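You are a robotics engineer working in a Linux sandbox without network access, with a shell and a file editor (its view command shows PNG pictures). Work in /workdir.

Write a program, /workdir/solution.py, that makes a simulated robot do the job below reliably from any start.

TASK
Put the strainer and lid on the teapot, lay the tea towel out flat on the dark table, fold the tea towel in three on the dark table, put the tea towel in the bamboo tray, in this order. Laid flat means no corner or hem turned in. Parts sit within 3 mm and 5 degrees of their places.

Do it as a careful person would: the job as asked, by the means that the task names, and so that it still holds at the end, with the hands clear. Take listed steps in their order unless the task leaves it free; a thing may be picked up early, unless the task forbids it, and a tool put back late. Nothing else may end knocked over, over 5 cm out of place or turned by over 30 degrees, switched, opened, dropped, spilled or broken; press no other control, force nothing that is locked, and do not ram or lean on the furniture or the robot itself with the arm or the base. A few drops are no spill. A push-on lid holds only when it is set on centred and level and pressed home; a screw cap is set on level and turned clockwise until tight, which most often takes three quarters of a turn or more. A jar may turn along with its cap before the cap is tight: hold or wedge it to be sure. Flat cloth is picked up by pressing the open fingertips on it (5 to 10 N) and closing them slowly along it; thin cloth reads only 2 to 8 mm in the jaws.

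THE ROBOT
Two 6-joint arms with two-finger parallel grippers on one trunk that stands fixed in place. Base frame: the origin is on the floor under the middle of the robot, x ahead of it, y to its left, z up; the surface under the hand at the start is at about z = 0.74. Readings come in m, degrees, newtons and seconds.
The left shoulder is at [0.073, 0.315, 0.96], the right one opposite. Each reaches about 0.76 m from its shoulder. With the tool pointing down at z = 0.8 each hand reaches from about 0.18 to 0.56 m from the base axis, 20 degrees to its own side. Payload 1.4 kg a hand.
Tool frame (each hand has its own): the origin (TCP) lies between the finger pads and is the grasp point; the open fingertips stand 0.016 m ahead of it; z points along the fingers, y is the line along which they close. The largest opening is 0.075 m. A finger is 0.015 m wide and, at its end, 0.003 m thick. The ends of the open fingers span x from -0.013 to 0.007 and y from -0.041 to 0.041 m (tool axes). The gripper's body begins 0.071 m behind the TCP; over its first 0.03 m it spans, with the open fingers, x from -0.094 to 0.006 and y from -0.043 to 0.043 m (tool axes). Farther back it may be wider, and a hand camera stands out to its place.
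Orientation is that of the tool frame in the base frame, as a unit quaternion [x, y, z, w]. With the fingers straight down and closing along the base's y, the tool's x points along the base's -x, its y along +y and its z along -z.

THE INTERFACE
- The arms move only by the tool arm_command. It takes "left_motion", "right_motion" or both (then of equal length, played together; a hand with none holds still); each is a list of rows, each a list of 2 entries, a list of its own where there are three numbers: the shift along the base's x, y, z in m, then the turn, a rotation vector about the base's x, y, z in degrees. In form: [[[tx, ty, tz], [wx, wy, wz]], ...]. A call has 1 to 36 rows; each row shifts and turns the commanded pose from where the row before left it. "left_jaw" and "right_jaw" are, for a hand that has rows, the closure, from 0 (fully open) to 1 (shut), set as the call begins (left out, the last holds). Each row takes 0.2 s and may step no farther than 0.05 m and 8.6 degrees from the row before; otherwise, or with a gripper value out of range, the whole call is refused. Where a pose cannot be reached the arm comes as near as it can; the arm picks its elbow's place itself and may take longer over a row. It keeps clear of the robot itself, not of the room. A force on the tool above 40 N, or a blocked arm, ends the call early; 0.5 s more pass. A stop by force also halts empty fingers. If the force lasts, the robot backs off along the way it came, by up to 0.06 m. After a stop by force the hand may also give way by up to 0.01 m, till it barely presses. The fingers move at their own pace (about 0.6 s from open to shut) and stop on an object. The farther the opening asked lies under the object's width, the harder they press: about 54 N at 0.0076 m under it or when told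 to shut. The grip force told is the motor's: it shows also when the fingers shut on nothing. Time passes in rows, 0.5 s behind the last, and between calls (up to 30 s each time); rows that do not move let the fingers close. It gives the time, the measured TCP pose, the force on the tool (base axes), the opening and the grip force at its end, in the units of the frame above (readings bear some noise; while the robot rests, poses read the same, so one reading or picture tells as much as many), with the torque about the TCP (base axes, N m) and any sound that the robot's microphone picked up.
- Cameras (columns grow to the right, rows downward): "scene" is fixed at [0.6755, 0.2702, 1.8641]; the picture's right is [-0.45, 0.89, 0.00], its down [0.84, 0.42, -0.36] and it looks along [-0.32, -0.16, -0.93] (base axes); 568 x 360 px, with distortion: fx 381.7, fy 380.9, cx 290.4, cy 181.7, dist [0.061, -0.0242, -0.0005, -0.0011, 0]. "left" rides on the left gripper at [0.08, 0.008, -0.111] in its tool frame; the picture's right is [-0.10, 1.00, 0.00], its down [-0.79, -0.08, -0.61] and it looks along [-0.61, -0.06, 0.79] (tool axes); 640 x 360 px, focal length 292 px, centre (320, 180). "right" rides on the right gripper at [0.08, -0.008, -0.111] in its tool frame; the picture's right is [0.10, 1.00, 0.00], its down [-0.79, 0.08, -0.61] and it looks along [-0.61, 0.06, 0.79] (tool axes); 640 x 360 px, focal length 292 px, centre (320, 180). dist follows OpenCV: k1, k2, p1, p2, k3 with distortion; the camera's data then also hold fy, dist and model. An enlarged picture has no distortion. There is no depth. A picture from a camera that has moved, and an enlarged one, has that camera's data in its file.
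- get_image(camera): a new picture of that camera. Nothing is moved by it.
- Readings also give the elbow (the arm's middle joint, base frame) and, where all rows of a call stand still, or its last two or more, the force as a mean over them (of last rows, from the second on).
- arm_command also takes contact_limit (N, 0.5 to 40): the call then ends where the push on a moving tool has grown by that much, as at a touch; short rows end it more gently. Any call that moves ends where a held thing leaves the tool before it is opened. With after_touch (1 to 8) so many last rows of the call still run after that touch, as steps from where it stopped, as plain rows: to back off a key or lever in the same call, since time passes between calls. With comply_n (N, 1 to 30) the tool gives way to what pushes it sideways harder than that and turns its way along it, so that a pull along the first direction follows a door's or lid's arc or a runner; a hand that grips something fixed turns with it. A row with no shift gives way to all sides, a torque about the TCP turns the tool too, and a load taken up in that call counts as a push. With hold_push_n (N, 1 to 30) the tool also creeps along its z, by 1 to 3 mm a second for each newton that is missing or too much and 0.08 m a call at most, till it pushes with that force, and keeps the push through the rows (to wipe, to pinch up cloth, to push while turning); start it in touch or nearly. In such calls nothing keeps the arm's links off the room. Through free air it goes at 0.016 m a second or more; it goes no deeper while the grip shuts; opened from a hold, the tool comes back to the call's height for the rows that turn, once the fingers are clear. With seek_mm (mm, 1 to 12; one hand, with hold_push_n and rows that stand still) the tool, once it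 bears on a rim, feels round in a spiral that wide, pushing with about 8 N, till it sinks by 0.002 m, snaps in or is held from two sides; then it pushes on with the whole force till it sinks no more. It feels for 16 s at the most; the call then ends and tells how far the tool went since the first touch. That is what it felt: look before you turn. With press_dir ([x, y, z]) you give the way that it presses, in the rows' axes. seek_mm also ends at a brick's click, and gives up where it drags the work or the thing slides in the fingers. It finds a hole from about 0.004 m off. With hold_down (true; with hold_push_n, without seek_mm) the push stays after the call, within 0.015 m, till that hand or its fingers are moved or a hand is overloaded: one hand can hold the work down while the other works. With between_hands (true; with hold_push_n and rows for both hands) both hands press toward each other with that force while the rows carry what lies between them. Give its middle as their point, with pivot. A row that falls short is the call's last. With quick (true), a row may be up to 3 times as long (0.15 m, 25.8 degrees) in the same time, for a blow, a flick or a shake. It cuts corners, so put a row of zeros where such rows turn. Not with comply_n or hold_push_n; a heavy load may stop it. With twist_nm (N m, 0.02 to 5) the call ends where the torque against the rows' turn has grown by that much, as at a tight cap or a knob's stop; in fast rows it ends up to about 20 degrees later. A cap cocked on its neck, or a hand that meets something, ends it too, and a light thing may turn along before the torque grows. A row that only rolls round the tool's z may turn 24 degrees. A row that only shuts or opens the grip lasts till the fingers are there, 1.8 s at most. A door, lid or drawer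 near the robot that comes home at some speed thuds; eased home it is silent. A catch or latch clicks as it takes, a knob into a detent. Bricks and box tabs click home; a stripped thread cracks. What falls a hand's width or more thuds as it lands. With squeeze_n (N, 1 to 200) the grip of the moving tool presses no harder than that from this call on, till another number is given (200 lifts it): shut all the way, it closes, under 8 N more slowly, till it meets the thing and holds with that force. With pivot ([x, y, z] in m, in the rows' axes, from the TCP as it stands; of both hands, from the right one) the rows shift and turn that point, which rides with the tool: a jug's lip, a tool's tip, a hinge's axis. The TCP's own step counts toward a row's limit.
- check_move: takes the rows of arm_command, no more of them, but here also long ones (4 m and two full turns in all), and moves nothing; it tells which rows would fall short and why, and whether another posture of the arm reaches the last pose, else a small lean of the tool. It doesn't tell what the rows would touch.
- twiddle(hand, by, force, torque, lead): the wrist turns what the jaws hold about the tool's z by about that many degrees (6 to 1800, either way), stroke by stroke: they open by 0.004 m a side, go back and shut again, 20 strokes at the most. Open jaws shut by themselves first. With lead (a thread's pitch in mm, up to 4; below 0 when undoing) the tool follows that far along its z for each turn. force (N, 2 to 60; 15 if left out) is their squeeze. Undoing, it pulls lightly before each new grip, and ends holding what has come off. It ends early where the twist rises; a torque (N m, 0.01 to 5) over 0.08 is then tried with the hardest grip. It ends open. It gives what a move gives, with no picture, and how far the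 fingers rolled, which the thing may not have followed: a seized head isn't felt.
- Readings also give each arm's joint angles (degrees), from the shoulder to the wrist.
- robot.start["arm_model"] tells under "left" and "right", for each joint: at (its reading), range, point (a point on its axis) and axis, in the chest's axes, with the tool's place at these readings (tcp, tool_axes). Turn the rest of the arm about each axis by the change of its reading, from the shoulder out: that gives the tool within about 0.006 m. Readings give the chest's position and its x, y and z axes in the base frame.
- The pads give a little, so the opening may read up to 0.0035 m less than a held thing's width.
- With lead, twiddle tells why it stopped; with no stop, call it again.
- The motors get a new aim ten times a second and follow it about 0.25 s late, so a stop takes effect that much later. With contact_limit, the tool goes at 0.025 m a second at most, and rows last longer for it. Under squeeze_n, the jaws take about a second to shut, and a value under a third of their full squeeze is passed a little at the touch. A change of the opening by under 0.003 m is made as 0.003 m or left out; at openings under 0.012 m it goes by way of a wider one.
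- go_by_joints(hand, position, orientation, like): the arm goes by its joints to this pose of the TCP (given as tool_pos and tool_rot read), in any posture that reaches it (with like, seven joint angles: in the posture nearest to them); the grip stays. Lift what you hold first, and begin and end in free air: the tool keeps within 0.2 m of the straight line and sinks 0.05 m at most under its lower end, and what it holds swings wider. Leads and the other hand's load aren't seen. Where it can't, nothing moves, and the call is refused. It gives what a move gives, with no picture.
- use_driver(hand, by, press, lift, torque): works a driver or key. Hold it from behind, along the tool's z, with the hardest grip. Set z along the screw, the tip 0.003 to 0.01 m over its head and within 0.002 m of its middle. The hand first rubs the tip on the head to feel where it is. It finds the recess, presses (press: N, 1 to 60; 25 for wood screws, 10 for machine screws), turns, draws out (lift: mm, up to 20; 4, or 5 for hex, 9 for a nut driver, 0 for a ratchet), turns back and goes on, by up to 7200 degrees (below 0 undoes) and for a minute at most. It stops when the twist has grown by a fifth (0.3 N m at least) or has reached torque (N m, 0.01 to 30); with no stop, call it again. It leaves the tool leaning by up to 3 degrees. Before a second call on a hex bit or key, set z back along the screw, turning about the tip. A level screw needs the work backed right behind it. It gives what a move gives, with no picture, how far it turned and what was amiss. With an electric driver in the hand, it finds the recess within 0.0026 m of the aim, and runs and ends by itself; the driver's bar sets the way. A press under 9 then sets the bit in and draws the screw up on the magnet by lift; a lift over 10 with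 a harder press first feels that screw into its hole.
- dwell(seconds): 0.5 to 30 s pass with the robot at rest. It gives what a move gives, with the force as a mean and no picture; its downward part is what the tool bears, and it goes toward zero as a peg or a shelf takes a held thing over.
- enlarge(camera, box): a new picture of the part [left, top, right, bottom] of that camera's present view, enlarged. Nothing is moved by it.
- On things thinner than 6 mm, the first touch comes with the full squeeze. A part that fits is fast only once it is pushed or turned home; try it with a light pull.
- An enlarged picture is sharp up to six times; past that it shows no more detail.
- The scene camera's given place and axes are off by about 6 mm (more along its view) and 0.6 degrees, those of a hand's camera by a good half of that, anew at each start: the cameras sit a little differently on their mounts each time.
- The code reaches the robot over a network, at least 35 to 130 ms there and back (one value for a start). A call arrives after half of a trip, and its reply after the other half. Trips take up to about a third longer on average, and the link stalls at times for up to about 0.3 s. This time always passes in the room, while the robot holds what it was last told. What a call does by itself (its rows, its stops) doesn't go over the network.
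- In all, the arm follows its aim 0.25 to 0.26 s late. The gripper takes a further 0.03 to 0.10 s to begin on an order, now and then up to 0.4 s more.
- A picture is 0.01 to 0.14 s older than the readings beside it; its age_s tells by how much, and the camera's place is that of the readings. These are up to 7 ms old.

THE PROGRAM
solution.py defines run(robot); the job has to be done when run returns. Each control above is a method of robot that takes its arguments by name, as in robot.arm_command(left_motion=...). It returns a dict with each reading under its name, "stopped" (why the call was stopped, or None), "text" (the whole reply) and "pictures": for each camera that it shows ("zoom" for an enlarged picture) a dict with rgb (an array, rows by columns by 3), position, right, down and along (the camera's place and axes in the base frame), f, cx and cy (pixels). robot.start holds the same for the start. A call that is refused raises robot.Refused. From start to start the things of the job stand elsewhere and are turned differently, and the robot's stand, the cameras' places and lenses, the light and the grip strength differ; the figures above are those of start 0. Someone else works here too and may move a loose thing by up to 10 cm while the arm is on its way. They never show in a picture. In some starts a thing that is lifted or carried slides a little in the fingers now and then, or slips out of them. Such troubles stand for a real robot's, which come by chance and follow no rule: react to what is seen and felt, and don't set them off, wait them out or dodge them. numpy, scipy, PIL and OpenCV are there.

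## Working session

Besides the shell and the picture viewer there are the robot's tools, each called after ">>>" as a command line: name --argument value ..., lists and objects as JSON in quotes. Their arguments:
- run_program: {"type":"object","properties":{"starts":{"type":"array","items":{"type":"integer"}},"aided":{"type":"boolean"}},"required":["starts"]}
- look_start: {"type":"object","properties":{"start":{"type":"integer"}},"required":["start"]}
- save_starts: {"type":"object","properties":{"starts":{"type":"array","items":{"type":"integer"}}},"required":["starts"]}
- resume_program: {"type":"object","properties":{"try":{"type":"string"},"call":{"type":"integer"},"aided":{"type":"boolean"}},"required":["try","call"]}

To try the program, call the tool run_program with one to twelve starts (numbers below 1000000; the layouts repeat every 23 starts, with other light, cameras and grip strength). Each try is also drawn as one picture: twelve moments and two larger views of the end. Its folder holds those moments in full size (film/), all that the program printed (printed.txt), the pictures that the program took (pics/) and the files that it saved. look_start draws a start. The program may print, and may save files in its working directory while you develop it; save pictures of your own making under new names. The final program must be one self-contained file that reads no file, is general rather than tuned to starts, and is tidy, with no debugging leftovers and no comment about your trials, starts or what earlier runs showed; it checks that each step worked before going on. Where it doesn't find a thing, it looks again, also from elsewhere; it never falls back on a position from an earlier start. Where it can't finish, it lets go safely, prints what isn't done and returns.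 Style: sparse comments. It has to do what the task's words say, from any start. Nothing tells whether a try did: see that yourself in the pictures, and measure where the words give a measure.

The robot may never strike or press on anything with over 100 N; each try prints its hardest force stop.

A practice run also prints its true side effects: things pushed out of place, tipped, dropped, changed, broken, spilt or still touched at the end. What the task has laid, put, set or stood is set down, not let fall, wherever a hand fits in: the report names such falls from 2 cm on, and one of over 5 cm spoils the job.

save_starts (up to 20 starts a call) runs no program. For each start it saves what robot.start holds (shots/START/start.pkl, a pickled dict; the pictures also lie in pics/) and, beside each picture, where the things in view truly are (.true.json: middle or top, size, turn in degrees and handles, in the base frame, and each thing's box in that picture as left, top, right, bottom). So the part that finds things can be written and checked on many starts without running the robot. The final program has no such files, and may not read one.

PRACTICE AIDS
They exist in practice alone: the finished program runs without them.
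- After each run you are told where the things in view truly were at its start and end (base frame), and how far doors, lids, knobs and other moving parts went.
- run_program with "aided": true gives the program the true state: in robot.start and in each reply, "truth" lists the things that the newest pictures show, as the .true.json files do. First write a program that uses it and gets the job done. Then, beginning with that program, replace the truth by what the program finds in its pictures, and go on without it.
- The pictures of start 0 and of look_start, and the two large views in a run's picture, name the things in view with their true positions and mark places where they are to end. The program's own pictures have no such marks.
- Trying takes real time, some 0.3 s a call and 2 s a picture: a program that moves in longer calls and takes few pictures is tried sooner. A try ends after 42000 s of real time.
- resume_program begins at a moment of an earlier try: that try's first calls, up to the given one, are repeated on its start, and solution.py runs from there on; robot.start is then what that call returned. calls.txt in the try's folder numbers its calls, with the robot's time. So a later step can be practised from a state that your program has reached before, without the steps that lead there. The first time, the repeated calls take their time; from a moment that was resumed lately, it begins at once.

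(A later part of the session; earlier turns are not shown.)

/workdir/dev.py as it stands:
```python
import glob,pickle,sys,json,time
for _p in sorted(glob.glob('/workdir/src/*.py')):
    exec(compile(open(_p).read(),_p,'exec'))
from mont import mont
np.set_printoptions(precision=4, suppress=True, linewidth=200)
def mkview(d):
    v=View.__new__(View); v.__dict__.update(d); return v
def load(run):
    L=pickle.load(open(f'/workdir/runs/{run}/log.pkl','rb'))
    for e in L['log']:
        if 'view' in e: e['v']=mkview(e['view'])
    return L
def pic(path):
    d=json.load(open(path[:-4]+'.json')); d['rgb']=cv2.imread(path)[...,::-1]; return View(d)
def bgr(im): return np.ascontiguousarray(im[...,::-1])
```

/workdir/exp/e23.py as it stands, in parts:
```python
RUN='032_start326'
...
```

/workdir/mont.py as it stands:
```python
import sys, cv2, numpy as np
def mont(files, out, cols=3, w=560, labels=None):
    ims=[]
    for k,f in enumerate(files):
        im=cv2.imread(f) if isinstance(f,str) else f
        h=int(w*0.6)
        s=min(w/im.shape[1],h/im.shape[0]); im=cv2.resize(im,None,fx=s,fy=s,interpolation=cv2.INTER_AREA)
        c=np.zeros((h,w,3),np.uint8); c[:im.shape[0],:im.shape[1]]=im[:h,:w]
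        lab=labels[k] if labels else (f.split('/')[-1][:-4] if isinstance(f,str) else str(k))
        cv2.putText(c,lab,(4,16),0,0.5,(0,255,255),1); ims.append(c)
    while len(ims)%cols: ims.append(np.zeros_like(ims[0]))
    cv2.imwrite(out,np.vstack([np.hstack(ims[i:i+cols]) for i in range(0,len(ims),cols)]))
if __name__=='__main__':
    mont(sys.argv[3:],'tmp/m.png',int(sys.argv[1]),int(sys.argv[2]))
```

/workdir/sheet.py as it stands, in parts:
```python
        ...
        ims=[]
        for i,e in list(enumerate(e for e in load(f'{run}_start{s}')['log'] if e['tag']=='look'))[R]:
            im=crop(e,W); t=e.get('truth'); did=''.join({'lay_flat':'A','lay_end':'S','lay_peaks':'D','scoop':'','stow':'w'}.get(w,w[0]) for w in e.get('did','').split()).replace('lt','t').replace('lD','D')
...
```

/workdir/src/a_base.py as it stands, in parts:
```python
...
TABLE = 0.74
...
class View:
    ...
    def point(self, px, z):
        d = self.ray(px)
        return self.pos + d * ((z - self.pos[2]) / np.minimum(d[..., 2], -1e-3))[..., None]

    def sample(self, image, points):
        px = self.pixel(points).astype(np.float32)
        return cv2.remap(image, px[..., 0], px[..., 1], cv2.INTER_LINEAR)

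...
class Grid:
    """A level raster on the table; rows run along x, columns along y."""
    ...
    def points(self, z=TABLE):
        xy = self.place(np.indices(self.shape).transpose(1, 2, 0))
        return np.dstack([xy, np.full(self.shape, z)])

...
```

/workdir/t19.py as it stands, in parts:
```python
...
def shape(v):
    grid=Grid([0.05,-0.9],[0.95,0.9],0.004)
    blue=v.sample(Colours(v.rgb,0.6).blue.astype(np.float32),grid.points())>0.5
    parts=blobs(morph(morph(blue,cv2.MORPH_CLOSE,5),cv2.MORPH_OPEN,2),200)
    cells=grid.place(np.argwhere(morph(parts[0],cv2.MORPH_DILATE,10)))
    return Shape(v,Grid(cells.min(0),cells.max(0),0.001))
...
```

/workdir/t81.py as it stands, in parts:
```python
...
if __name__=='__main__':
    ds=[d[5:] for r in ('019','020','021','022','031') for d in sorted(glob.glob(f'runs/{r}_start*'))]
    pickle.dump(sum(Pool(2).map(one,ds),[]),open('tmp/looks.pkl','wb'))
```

View /workdir/tmp/m.png

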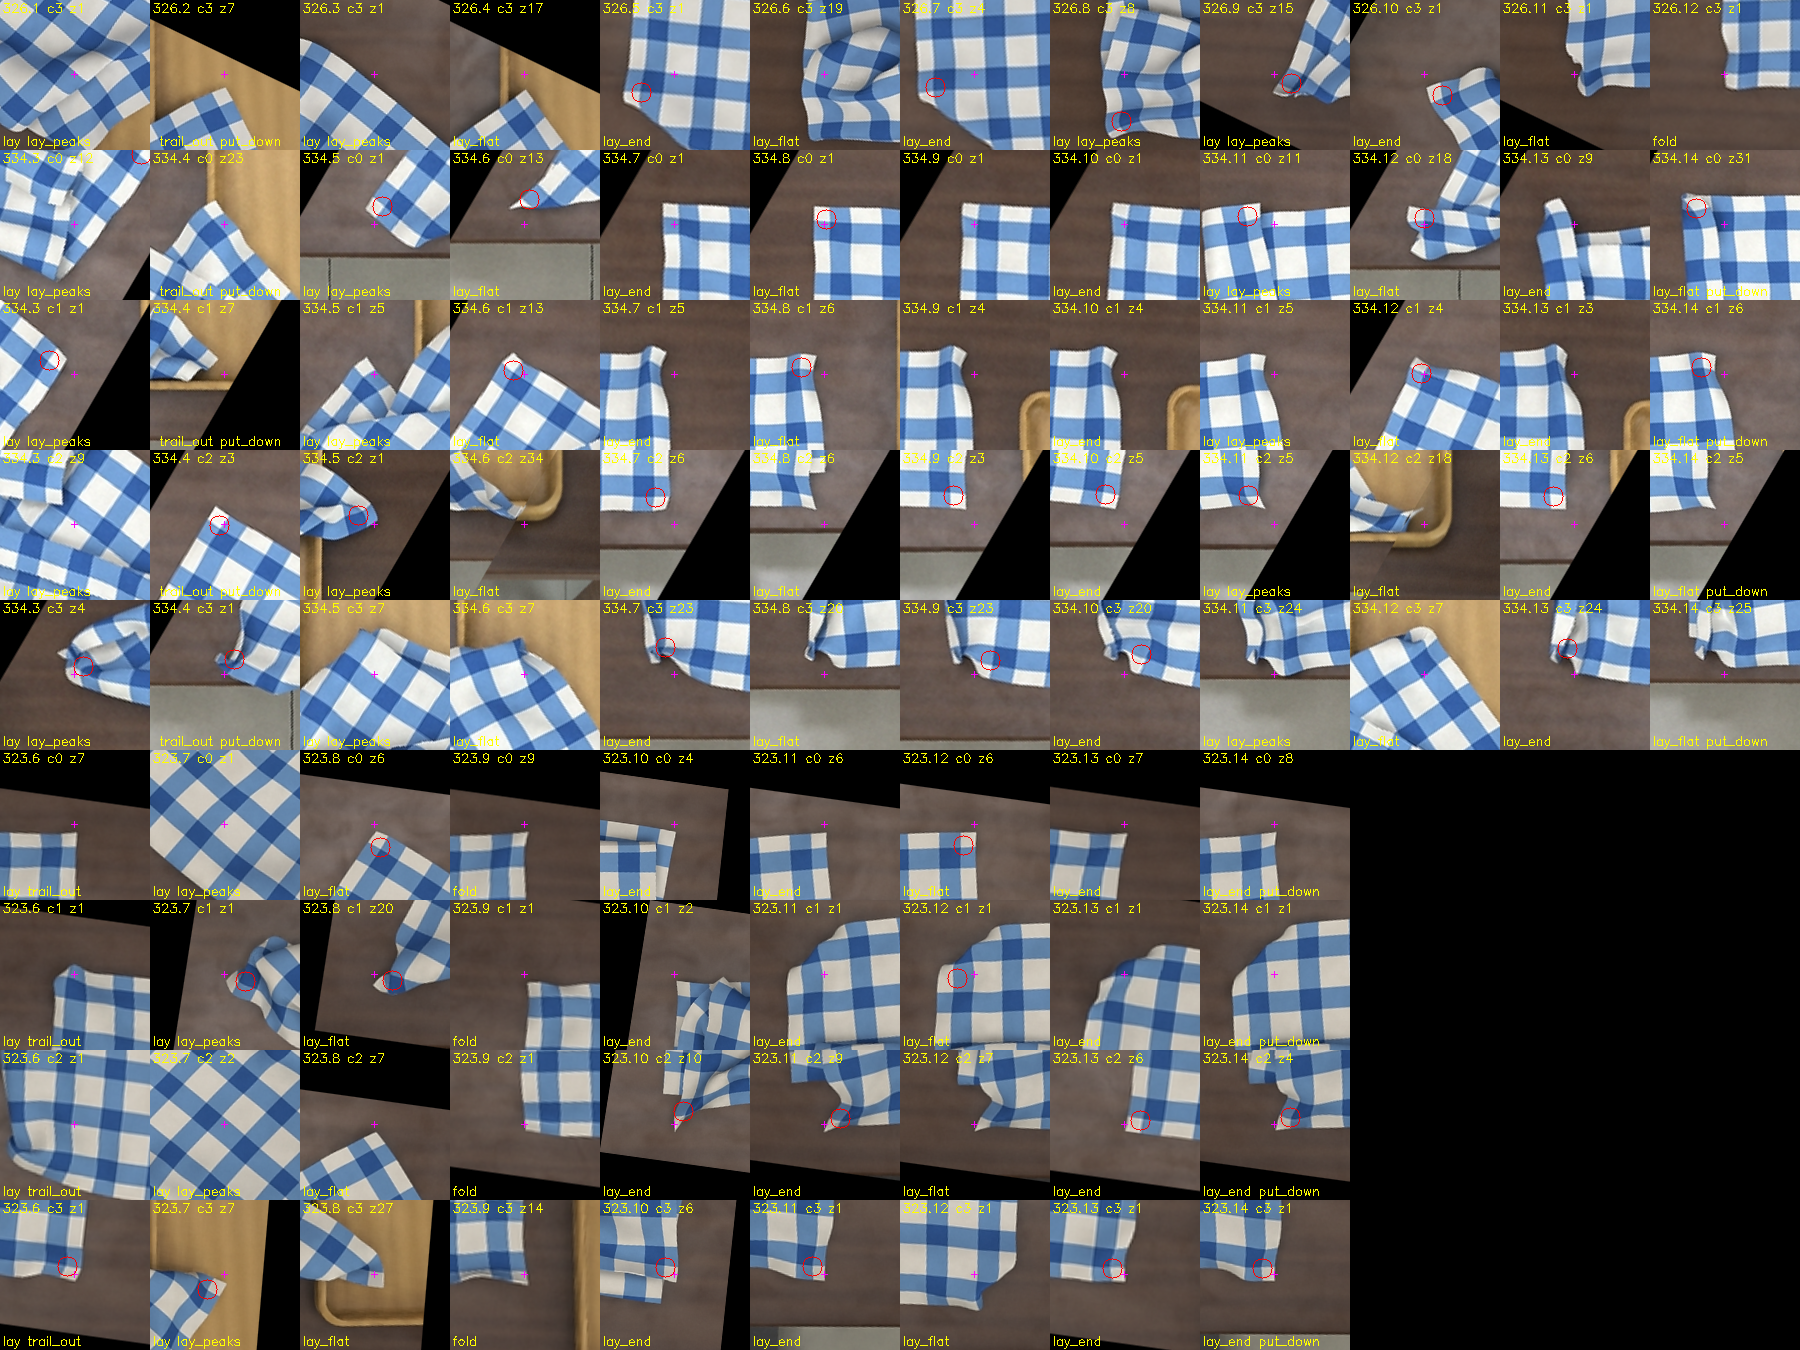

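```bash
cd /workdir; grep -n -A12 "^LOOK 9 " runs/032_start323/log.txt | cut -c1-200; grep -n -A26 "^LOOK 7 " runs/032_start351/log.txt | cut -c1-200; grep -A32 "^LOOK 9 " runs/032_start366/log.txt | cut -c1-200 | grep -v truth
cat > t96.py <<'E'
# all views (look, held, ~snap) from look a to look b: t96.py RUN start.a.b ...
from dev import *
import os
run=sys.argv[1]; rows=[]; W=int(os.environ.get('W',280)); N=int(os.environ.get('C',7))
for w in sys.argv[2:]:
    s,a,b=map(int,w.split('.')); ims=[]; n=-1
    for e in load(f'{run}_start{s}')['log']:
        n+=e['tag']=='look'
        if not(a<=n<b or n==b and e['tag']=='look') or not(e['tag'] in('look','held') or e['tag'][0]=='~' or e['tag'].startswith('hand')): continue
        v=e['v']
        if e['tag'] in('look','held'):
            c=v.point(np.array(v.rgb.shape[1::-1])/2,TABLE)[:2]; G=Grid(c-.25,c+.25,.5/W); im=np.ascontiguousarray(bgr(v.sample(v.rgb,G.points(0.743)))[::-1,::-1])
        else: im=bgr(v.rgb); im=cv2.copyMakeBorder(im,100,100,0,0,0)
        im=cv2.resize(im,(W,W)); cv2.putText(im,f"{s}.{n} {e['tag']}",(3,12),0,0.45,(0,255,255),1); ims.append(im)
    for i in range(0,len(ims),N): rows.append(np.hstack((ims[i:i+N]+[0*ims[0]]*N)[:N]))
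cv2.imwrite('tmp/m.png',np.vstack(rows))
E
python3 t96.py 032 323.9.10 351.7.10 366.9.13
```

```text
140:LOOK 9 t=440 real=2635 call=252 area=0.120 box=[0.417 0.298] faults=[] ready
141-    truth [[0.745, -0.297, 0.749], [0.74, -0.01, 0.741], [0.333, -0.016, 0.741], [0.337, -0.308, 0.754]] open 0.98 top 0.755
142-    SHUT l z=0.739 F=11 lean=12 open=38 w=2.5 (15, 90, 0.5, True)
143-    SHUT r z=0.739 F=13 lean=11 open=38 w=1.7 (15, 90, 0.5, True)
144-LOOK 9h t=454 real=2704 call=261 area=0.086 box=[0.337 0.31 ] faults=None 
145-    truth [[0.506, -0.25, 0.747], [0.5, 0.041, 0.741], [0.252, 0.003, 0.985], [0.275, -0.275, 0.994]] open 0.53 top 1.001
146-   fold -> None t 461.3
147-LOOK 10 t=466 real=2764 call=267 area=0.038 box=[0.293 0.151] faults=None 
148-    truth [[0.486, -0.251, 0.744], [0.504, 0.042, 0.742], [0.359, 0.037, 0.75], [0.362, -0.235, 0.746]] open 0.32 top 0.788
149-   choose -> {'l': (array([0.36, 0.04]), 0.62, False), 'r': (array([ 0.36, -0.24]), 0.7, True)} t 465.6
150-    SHUT l z=0.738 F=11 lean=12 open=38 w=1.9 (15, 90, 0.5, False)
151-    SHUT r z=0.741 F=14 lean=12 open=37 w=1.7 (15, 90, 0.5, True)
152-   stretch -> 0.253 t 482.4
103:LOOK 7 t=330 real=1783 call=202 area=0.120 box=[0.415 0.298] faults=[] ready
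104-    truth [[0.743, 0.061, 0.742], [0.767, -0.23, 0.741], [0.358, -0.272, 0.741], [0.328, 0.022, 0.749]] open 0.99 top 0.749
105-    SHUT l z=0.737 F=10 lean=11 open=37 w=0.4 (15, 90, 0.5, True)
106-    SHUT r z=0.737 F=14 lean=11 open=38 w=1.7 (15, 90, 0.5, True)
107-   fold -> None t 349.8
108-    PEEK
109-LOOK 8 t=358 real=1903 call=222 area=0.117 box=[0.409 0.299] faults=[] ready
110-    truth [[0.729, 0.065, 0.742], [0.755, -0.23, 0.741], [0.348, -0.265, 0.741], [0.322, 0.004, 0.751]] open 0.97 top 0.756
111-    SHUT l z=0.738 F=15 lean=23 open=37 w=1.5 (15, 90, 0.5, True)
112-    SHUT r z=0.739 F=16 lean=22 open=38 w=1.7 (15, 90, 0.5, True)
113-LOOK 8h t=371 real=1961 call=231 area=0.110 box=[0.383 0.316] faults=None 
114-    truth [[0.511, 0.019, 0.743], [0.527, -0.271, 0.741], [0.27, -0.269, 0.98], [0.248, -0.003, 0.981]] open 0.63 top 0.992
115-   fold -> None t 378.3
116-LOOK 9 t=383 real=2017 call=237 area=0.043 box=[0.3   0.149] faults=None 
117-    truth [[0.511, 0.02, 0.742], [0.527, -0.271, 0.741], [0.396, -0.27, 0.745], [0.39, 0.013, 0.751]] open 0.37 top 0.758
118-    SHUT r z=0.759 F=4 lean=44 open=60 w=2.7 (15, 90, 0.5, True)
119-[pinched] t=393.7  | r: [ 0.445 -0.23   0.75 ] F=[-2. -1.  2.] w=2.7
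120-   scoop -> True t 393.7
121-[hung] t=400.9  | r: [ 0.611 -0.45   1.049] F=[-3.  1. -1.] w=2.7
122-   stow -> None t 413.2
123-LOOK 10 t=415 real=2227 call=257 area=0.046 box=[0.336 0.206] faults=None 
124-    truth [[0.609, -0.35, 0.766], [0.384, -0.451, 0.758], [0.272, -0.378, 0.748], [0.562, -0.408, 0.75]] open 0.38 top 0.774
125-   choose -> {'r': (array([ 0.27, -0.39]), 1.0, True)} t 415.1
126-    SHUT r z=0.743 F=13 lean=0 open=38 w=3.2 (15, 90, 0.5, True)
127-   lay -> None t 442.4
128-   trail_out -> None t 442.4
129-LOOK 11 t=447 real=2445 call=271 area=0.042 box=[0.417 0.146] faults=None 
LOOK 9 t=363 real=2151 call=207 area=0.120 box=[0.416 0.299] faults=[] ready
    SHUT l z=0.736 F=10 lean=12 open=37 w=1.5 (15, 90, 0.5, True)
    SHUT r z=0.736 F=10 lean=11 open=37 w=2.0 (15, 90, 0.5, True)
LOOK 9h t=377 real=2215 call=216 area=0.100 box=[0.439 0.33 ] faults=None 
   fold -> None t 383.8
LOOK 10 t=388 real=2270 call=222 area=0.042 box=[0.311 0.147] faults=None 
    SHUT r z=0.757 F=1 lean=43 open=60 w=1.8 (15, 90, 0.5, True)
[pinched] t=399.2  | r: [ 0.465 -0.26   0.751] F=[-2.  0.  1.] w=1.8
   scoop -> False t 403.3
   stow -> None t 403.3
LOOK 11 t=406 real=2340 call=236 area=0.042 box=[0.306 0.145] faults=None 
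    SHUT r z=0.757 F=0 lean=43 open=60 w=2.0 (15, 90, 0.5, True)
[pinched] t=417.5  | r: [ 0.462 -0.257  0.75 ] F=[-2.  1.  1.] w=2.0
   scoop -> False t 421.8
   stow -> None t 421.8
LOOK 12 t=425 real=2425 call=250 area=0.040 box=[0.297 0.144] faults=None 
    SHUT r z=0.756 F=4 lean=44 open=60 w=4.5 (15, 90, 0.5, True)
[pinched] t=440.0  | r: [ 0.463 -0.243  0.752] F=[-2.  0.  1.] w=4.5
   scoop -> True t 440.0
[hung] t=447.6  | r: [ 0.697 -0.44   1.051] F=[-5.  2. -2.] w=4.5
   stow -> None t 455.2
LOOK 13 t=457 real=2672 call=270 area=0.038 box=[0.294 0.157] faults=None 
   survey -> None t 457.2
     {} [0.4582 0.1039]
   TEA survey t 457.2 ('apot', [0.468, 0.095, 0.778], 0) ('iner', [0.469, 0.095, 0.796], 0) (' lid', [0.469, 0.095, 0.836], 0)
      poses [(np.float64(0.69), array([0.457, 0.1  , 0.823]), array([0.01, 0.01, 1.  ])), (np.float64(0.69), array([0.457, 0.1  , 0.823]), array([0.01, 0.01, 1.  ]))]
      poses [(np.float64(0.67), array([0.457, 0.1  , 0.823]), array([-0.  ,  0.01,  1.  ])), (np.float64(0.53), array([0.457, 0.099, 0.818]), array([-0.02,  0.27,  0.96]))]
```

View /workdir/tmp/m.png

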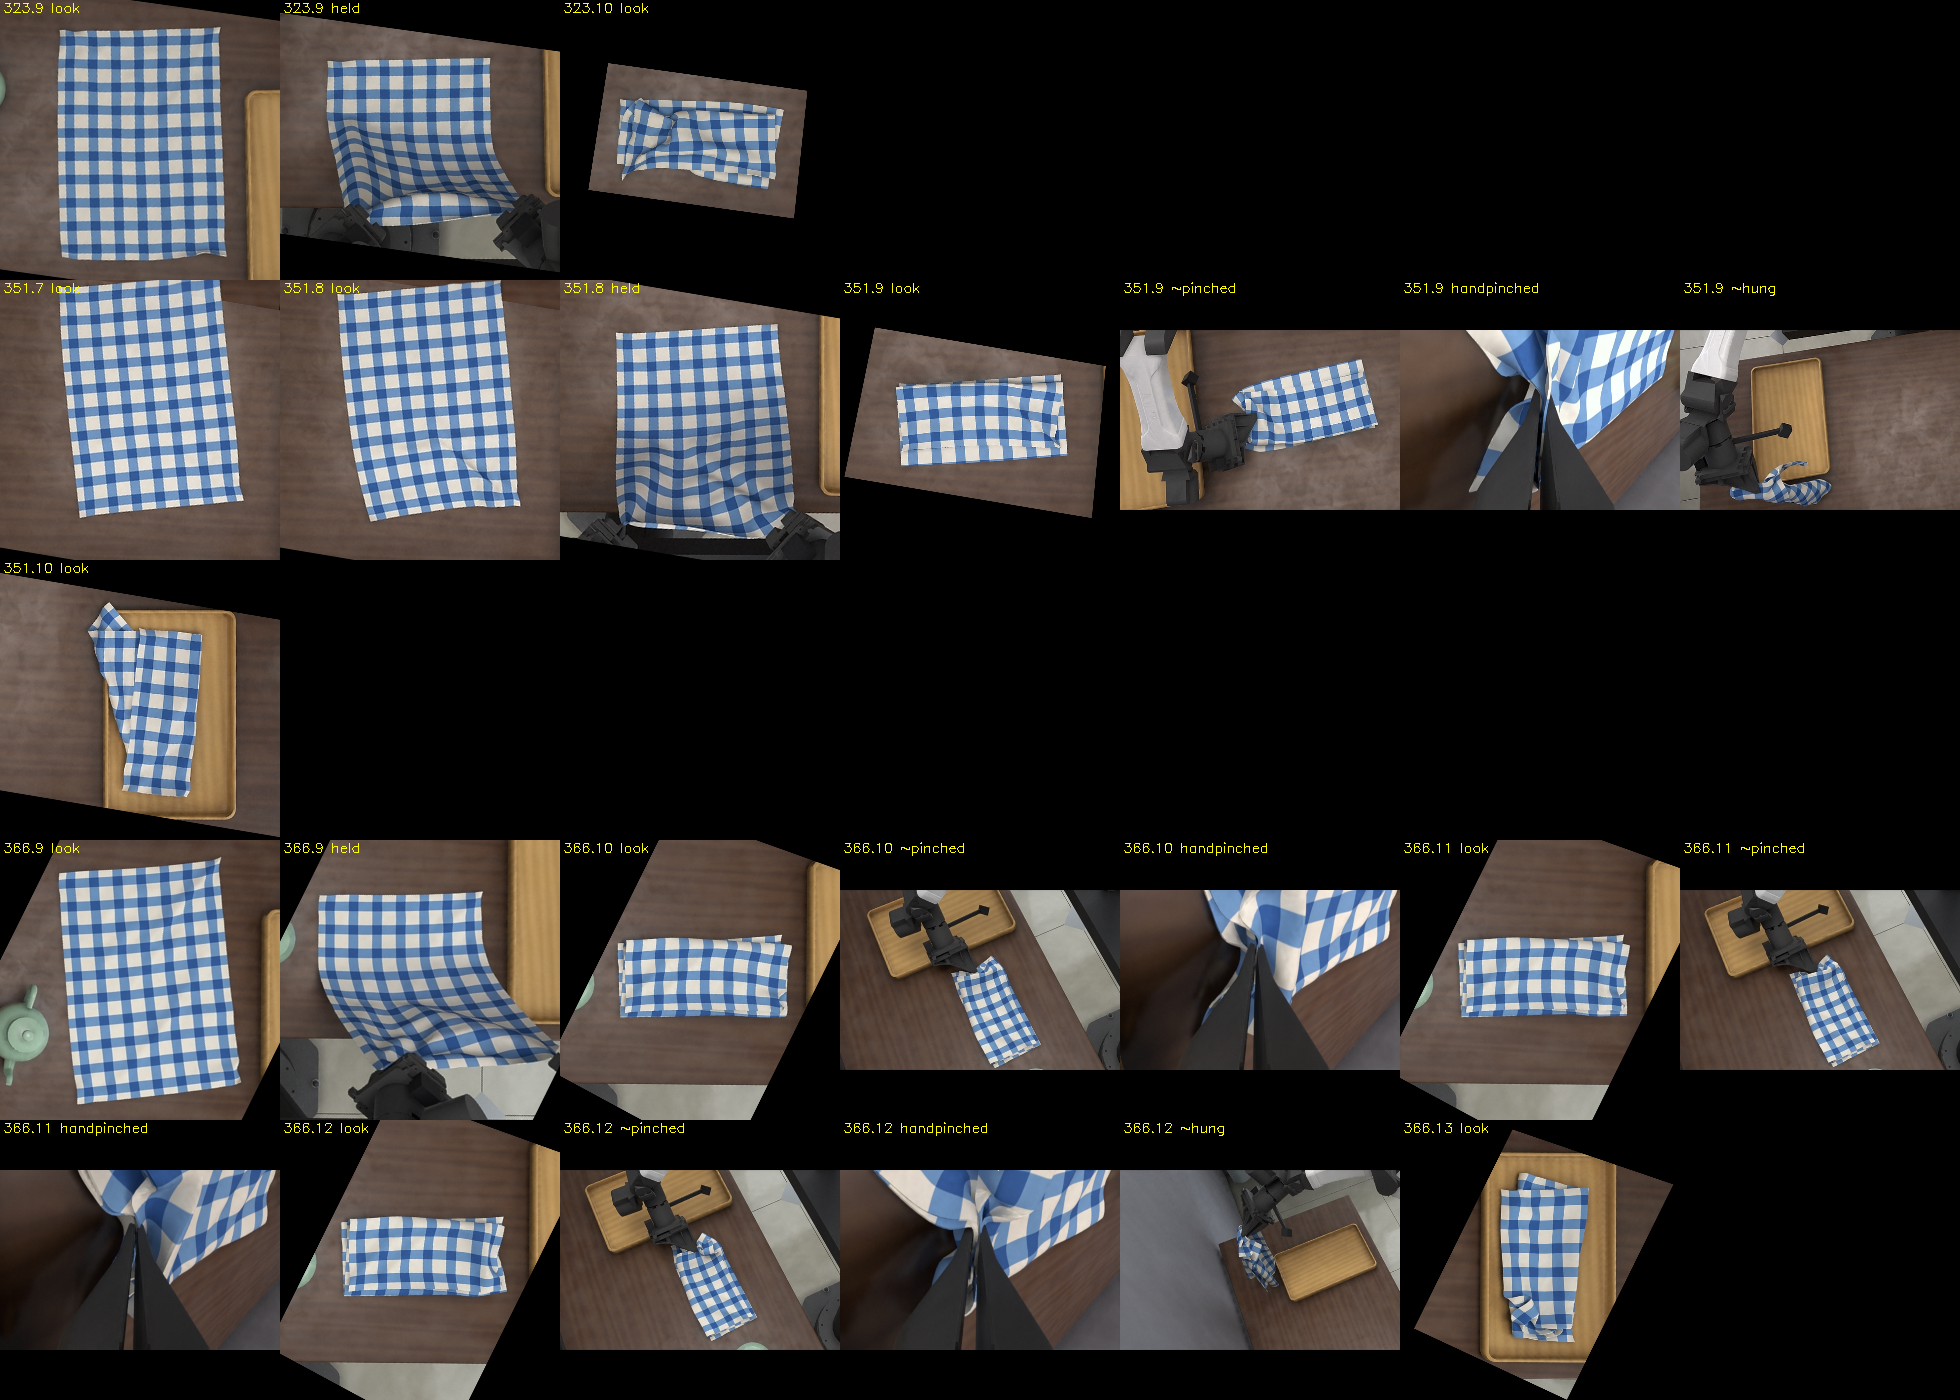

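```bash
cd /workdir; grep -H -B1 "^\[pinched\]" runs/02[3-9]_*/log.txt runs/03[0-2]_*/log.txt | grep SHUT | cut -c6-80; cat > t97.py <<'E'
# folds and stows: held view, folded, stowed
from dev import *
import glob
W=200; ims=[]
def top(e,r,tag):
    v=e['v']; c=v.point(np.array(v.rgb.shape[1::-1])/2,TABLE)[:2]; G=Grid(c-r,c+r,2*r/W); im=cv2.resize(np.ascontiguousarray(bgr(v.sample(v.rgb,G.points(0.743)))[::-1,::-1]),(W,W)); cv2.putText(im,tag,(3,12),0,0.45,(0,255,255),1); return im
for run in sorted(sum((glob.glob(f'runs/{r}_start*') for r in sys.argv[1:]),[])):
    L=[e for e in load(run[5:])['log'] if e['tag'] in('look','held')]
    for i,e in enumerate(L):
        if e['tag']=='held' and i+1<len(L):
            j=i+1
            while j<len(L) and 'stow' in L[j].get('did',''): j+=1
            ims+=[top(e,.26,run[5:]),top(L[i+1],.18,'x%d'%(j-i-1)),top(L[j],.2,'') if i+1<j<len(L) else np.zeros((W,W,3),np.uint8)]
N=9; cv2.imwrite('tmp/m.png',np.vstack([np.hstack((ims[i:i+N]+[0*ims[0]]*N)[:N]) for i in range(0,len(ims),N)]))
E
python3 t97.py 031 032
```

```text
031_start323/log.txt-    SHUT r z=0.763 F=5 lean=44 open=60 w=4.4 (15, 90, 
031_start325/log.txt-    SHUT r z=0.761 F=6 lean=44 open=60 w=4.2 (15, 90, 
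031_start328/log.txt-    SHUT r z=0.760 F=4 lean=44 open=60 w=3.8 (15, 90, 
031_start335/log.txt-    SHUT r z=0.763 F=4 lean=44 open=60 w=6.6 
032_start322/log.txt-    SHUT r z=0.763 F=3 lean=44 open=60 w=4.4 (15, 90, 
032_start326/log.txt-    SHUT r z=0.761 F=4 lean=44 open=60 w=4.2 (15, 90, 
032_start351/log.txt-    SHUT r z=0.759 F=4 lean=44 open=60 w=2.7 (15, 90, 
032_start353/log.txt-    SHUT r z=0.760 F=3 lean=44 open=60 w=4.2 
032_start356/log.txt-    SHUT r z=0.762 F=5 lean=43 open=60 w=4.2 (15, 90, 
032_start366/log.txt-    SHUT r z=0.757 F=1 lean=43 open=60 w=1.8 (15, 90, 
032_start366/log.txt-    SHUT r z=0.757 F=0 lean=43 open=60 w=2.0 (15, 90, 
032_start366/log.txt-    SHUT r z=0.756 F=4 lean=44 open=60 w=4.5 (15, 90, 
```

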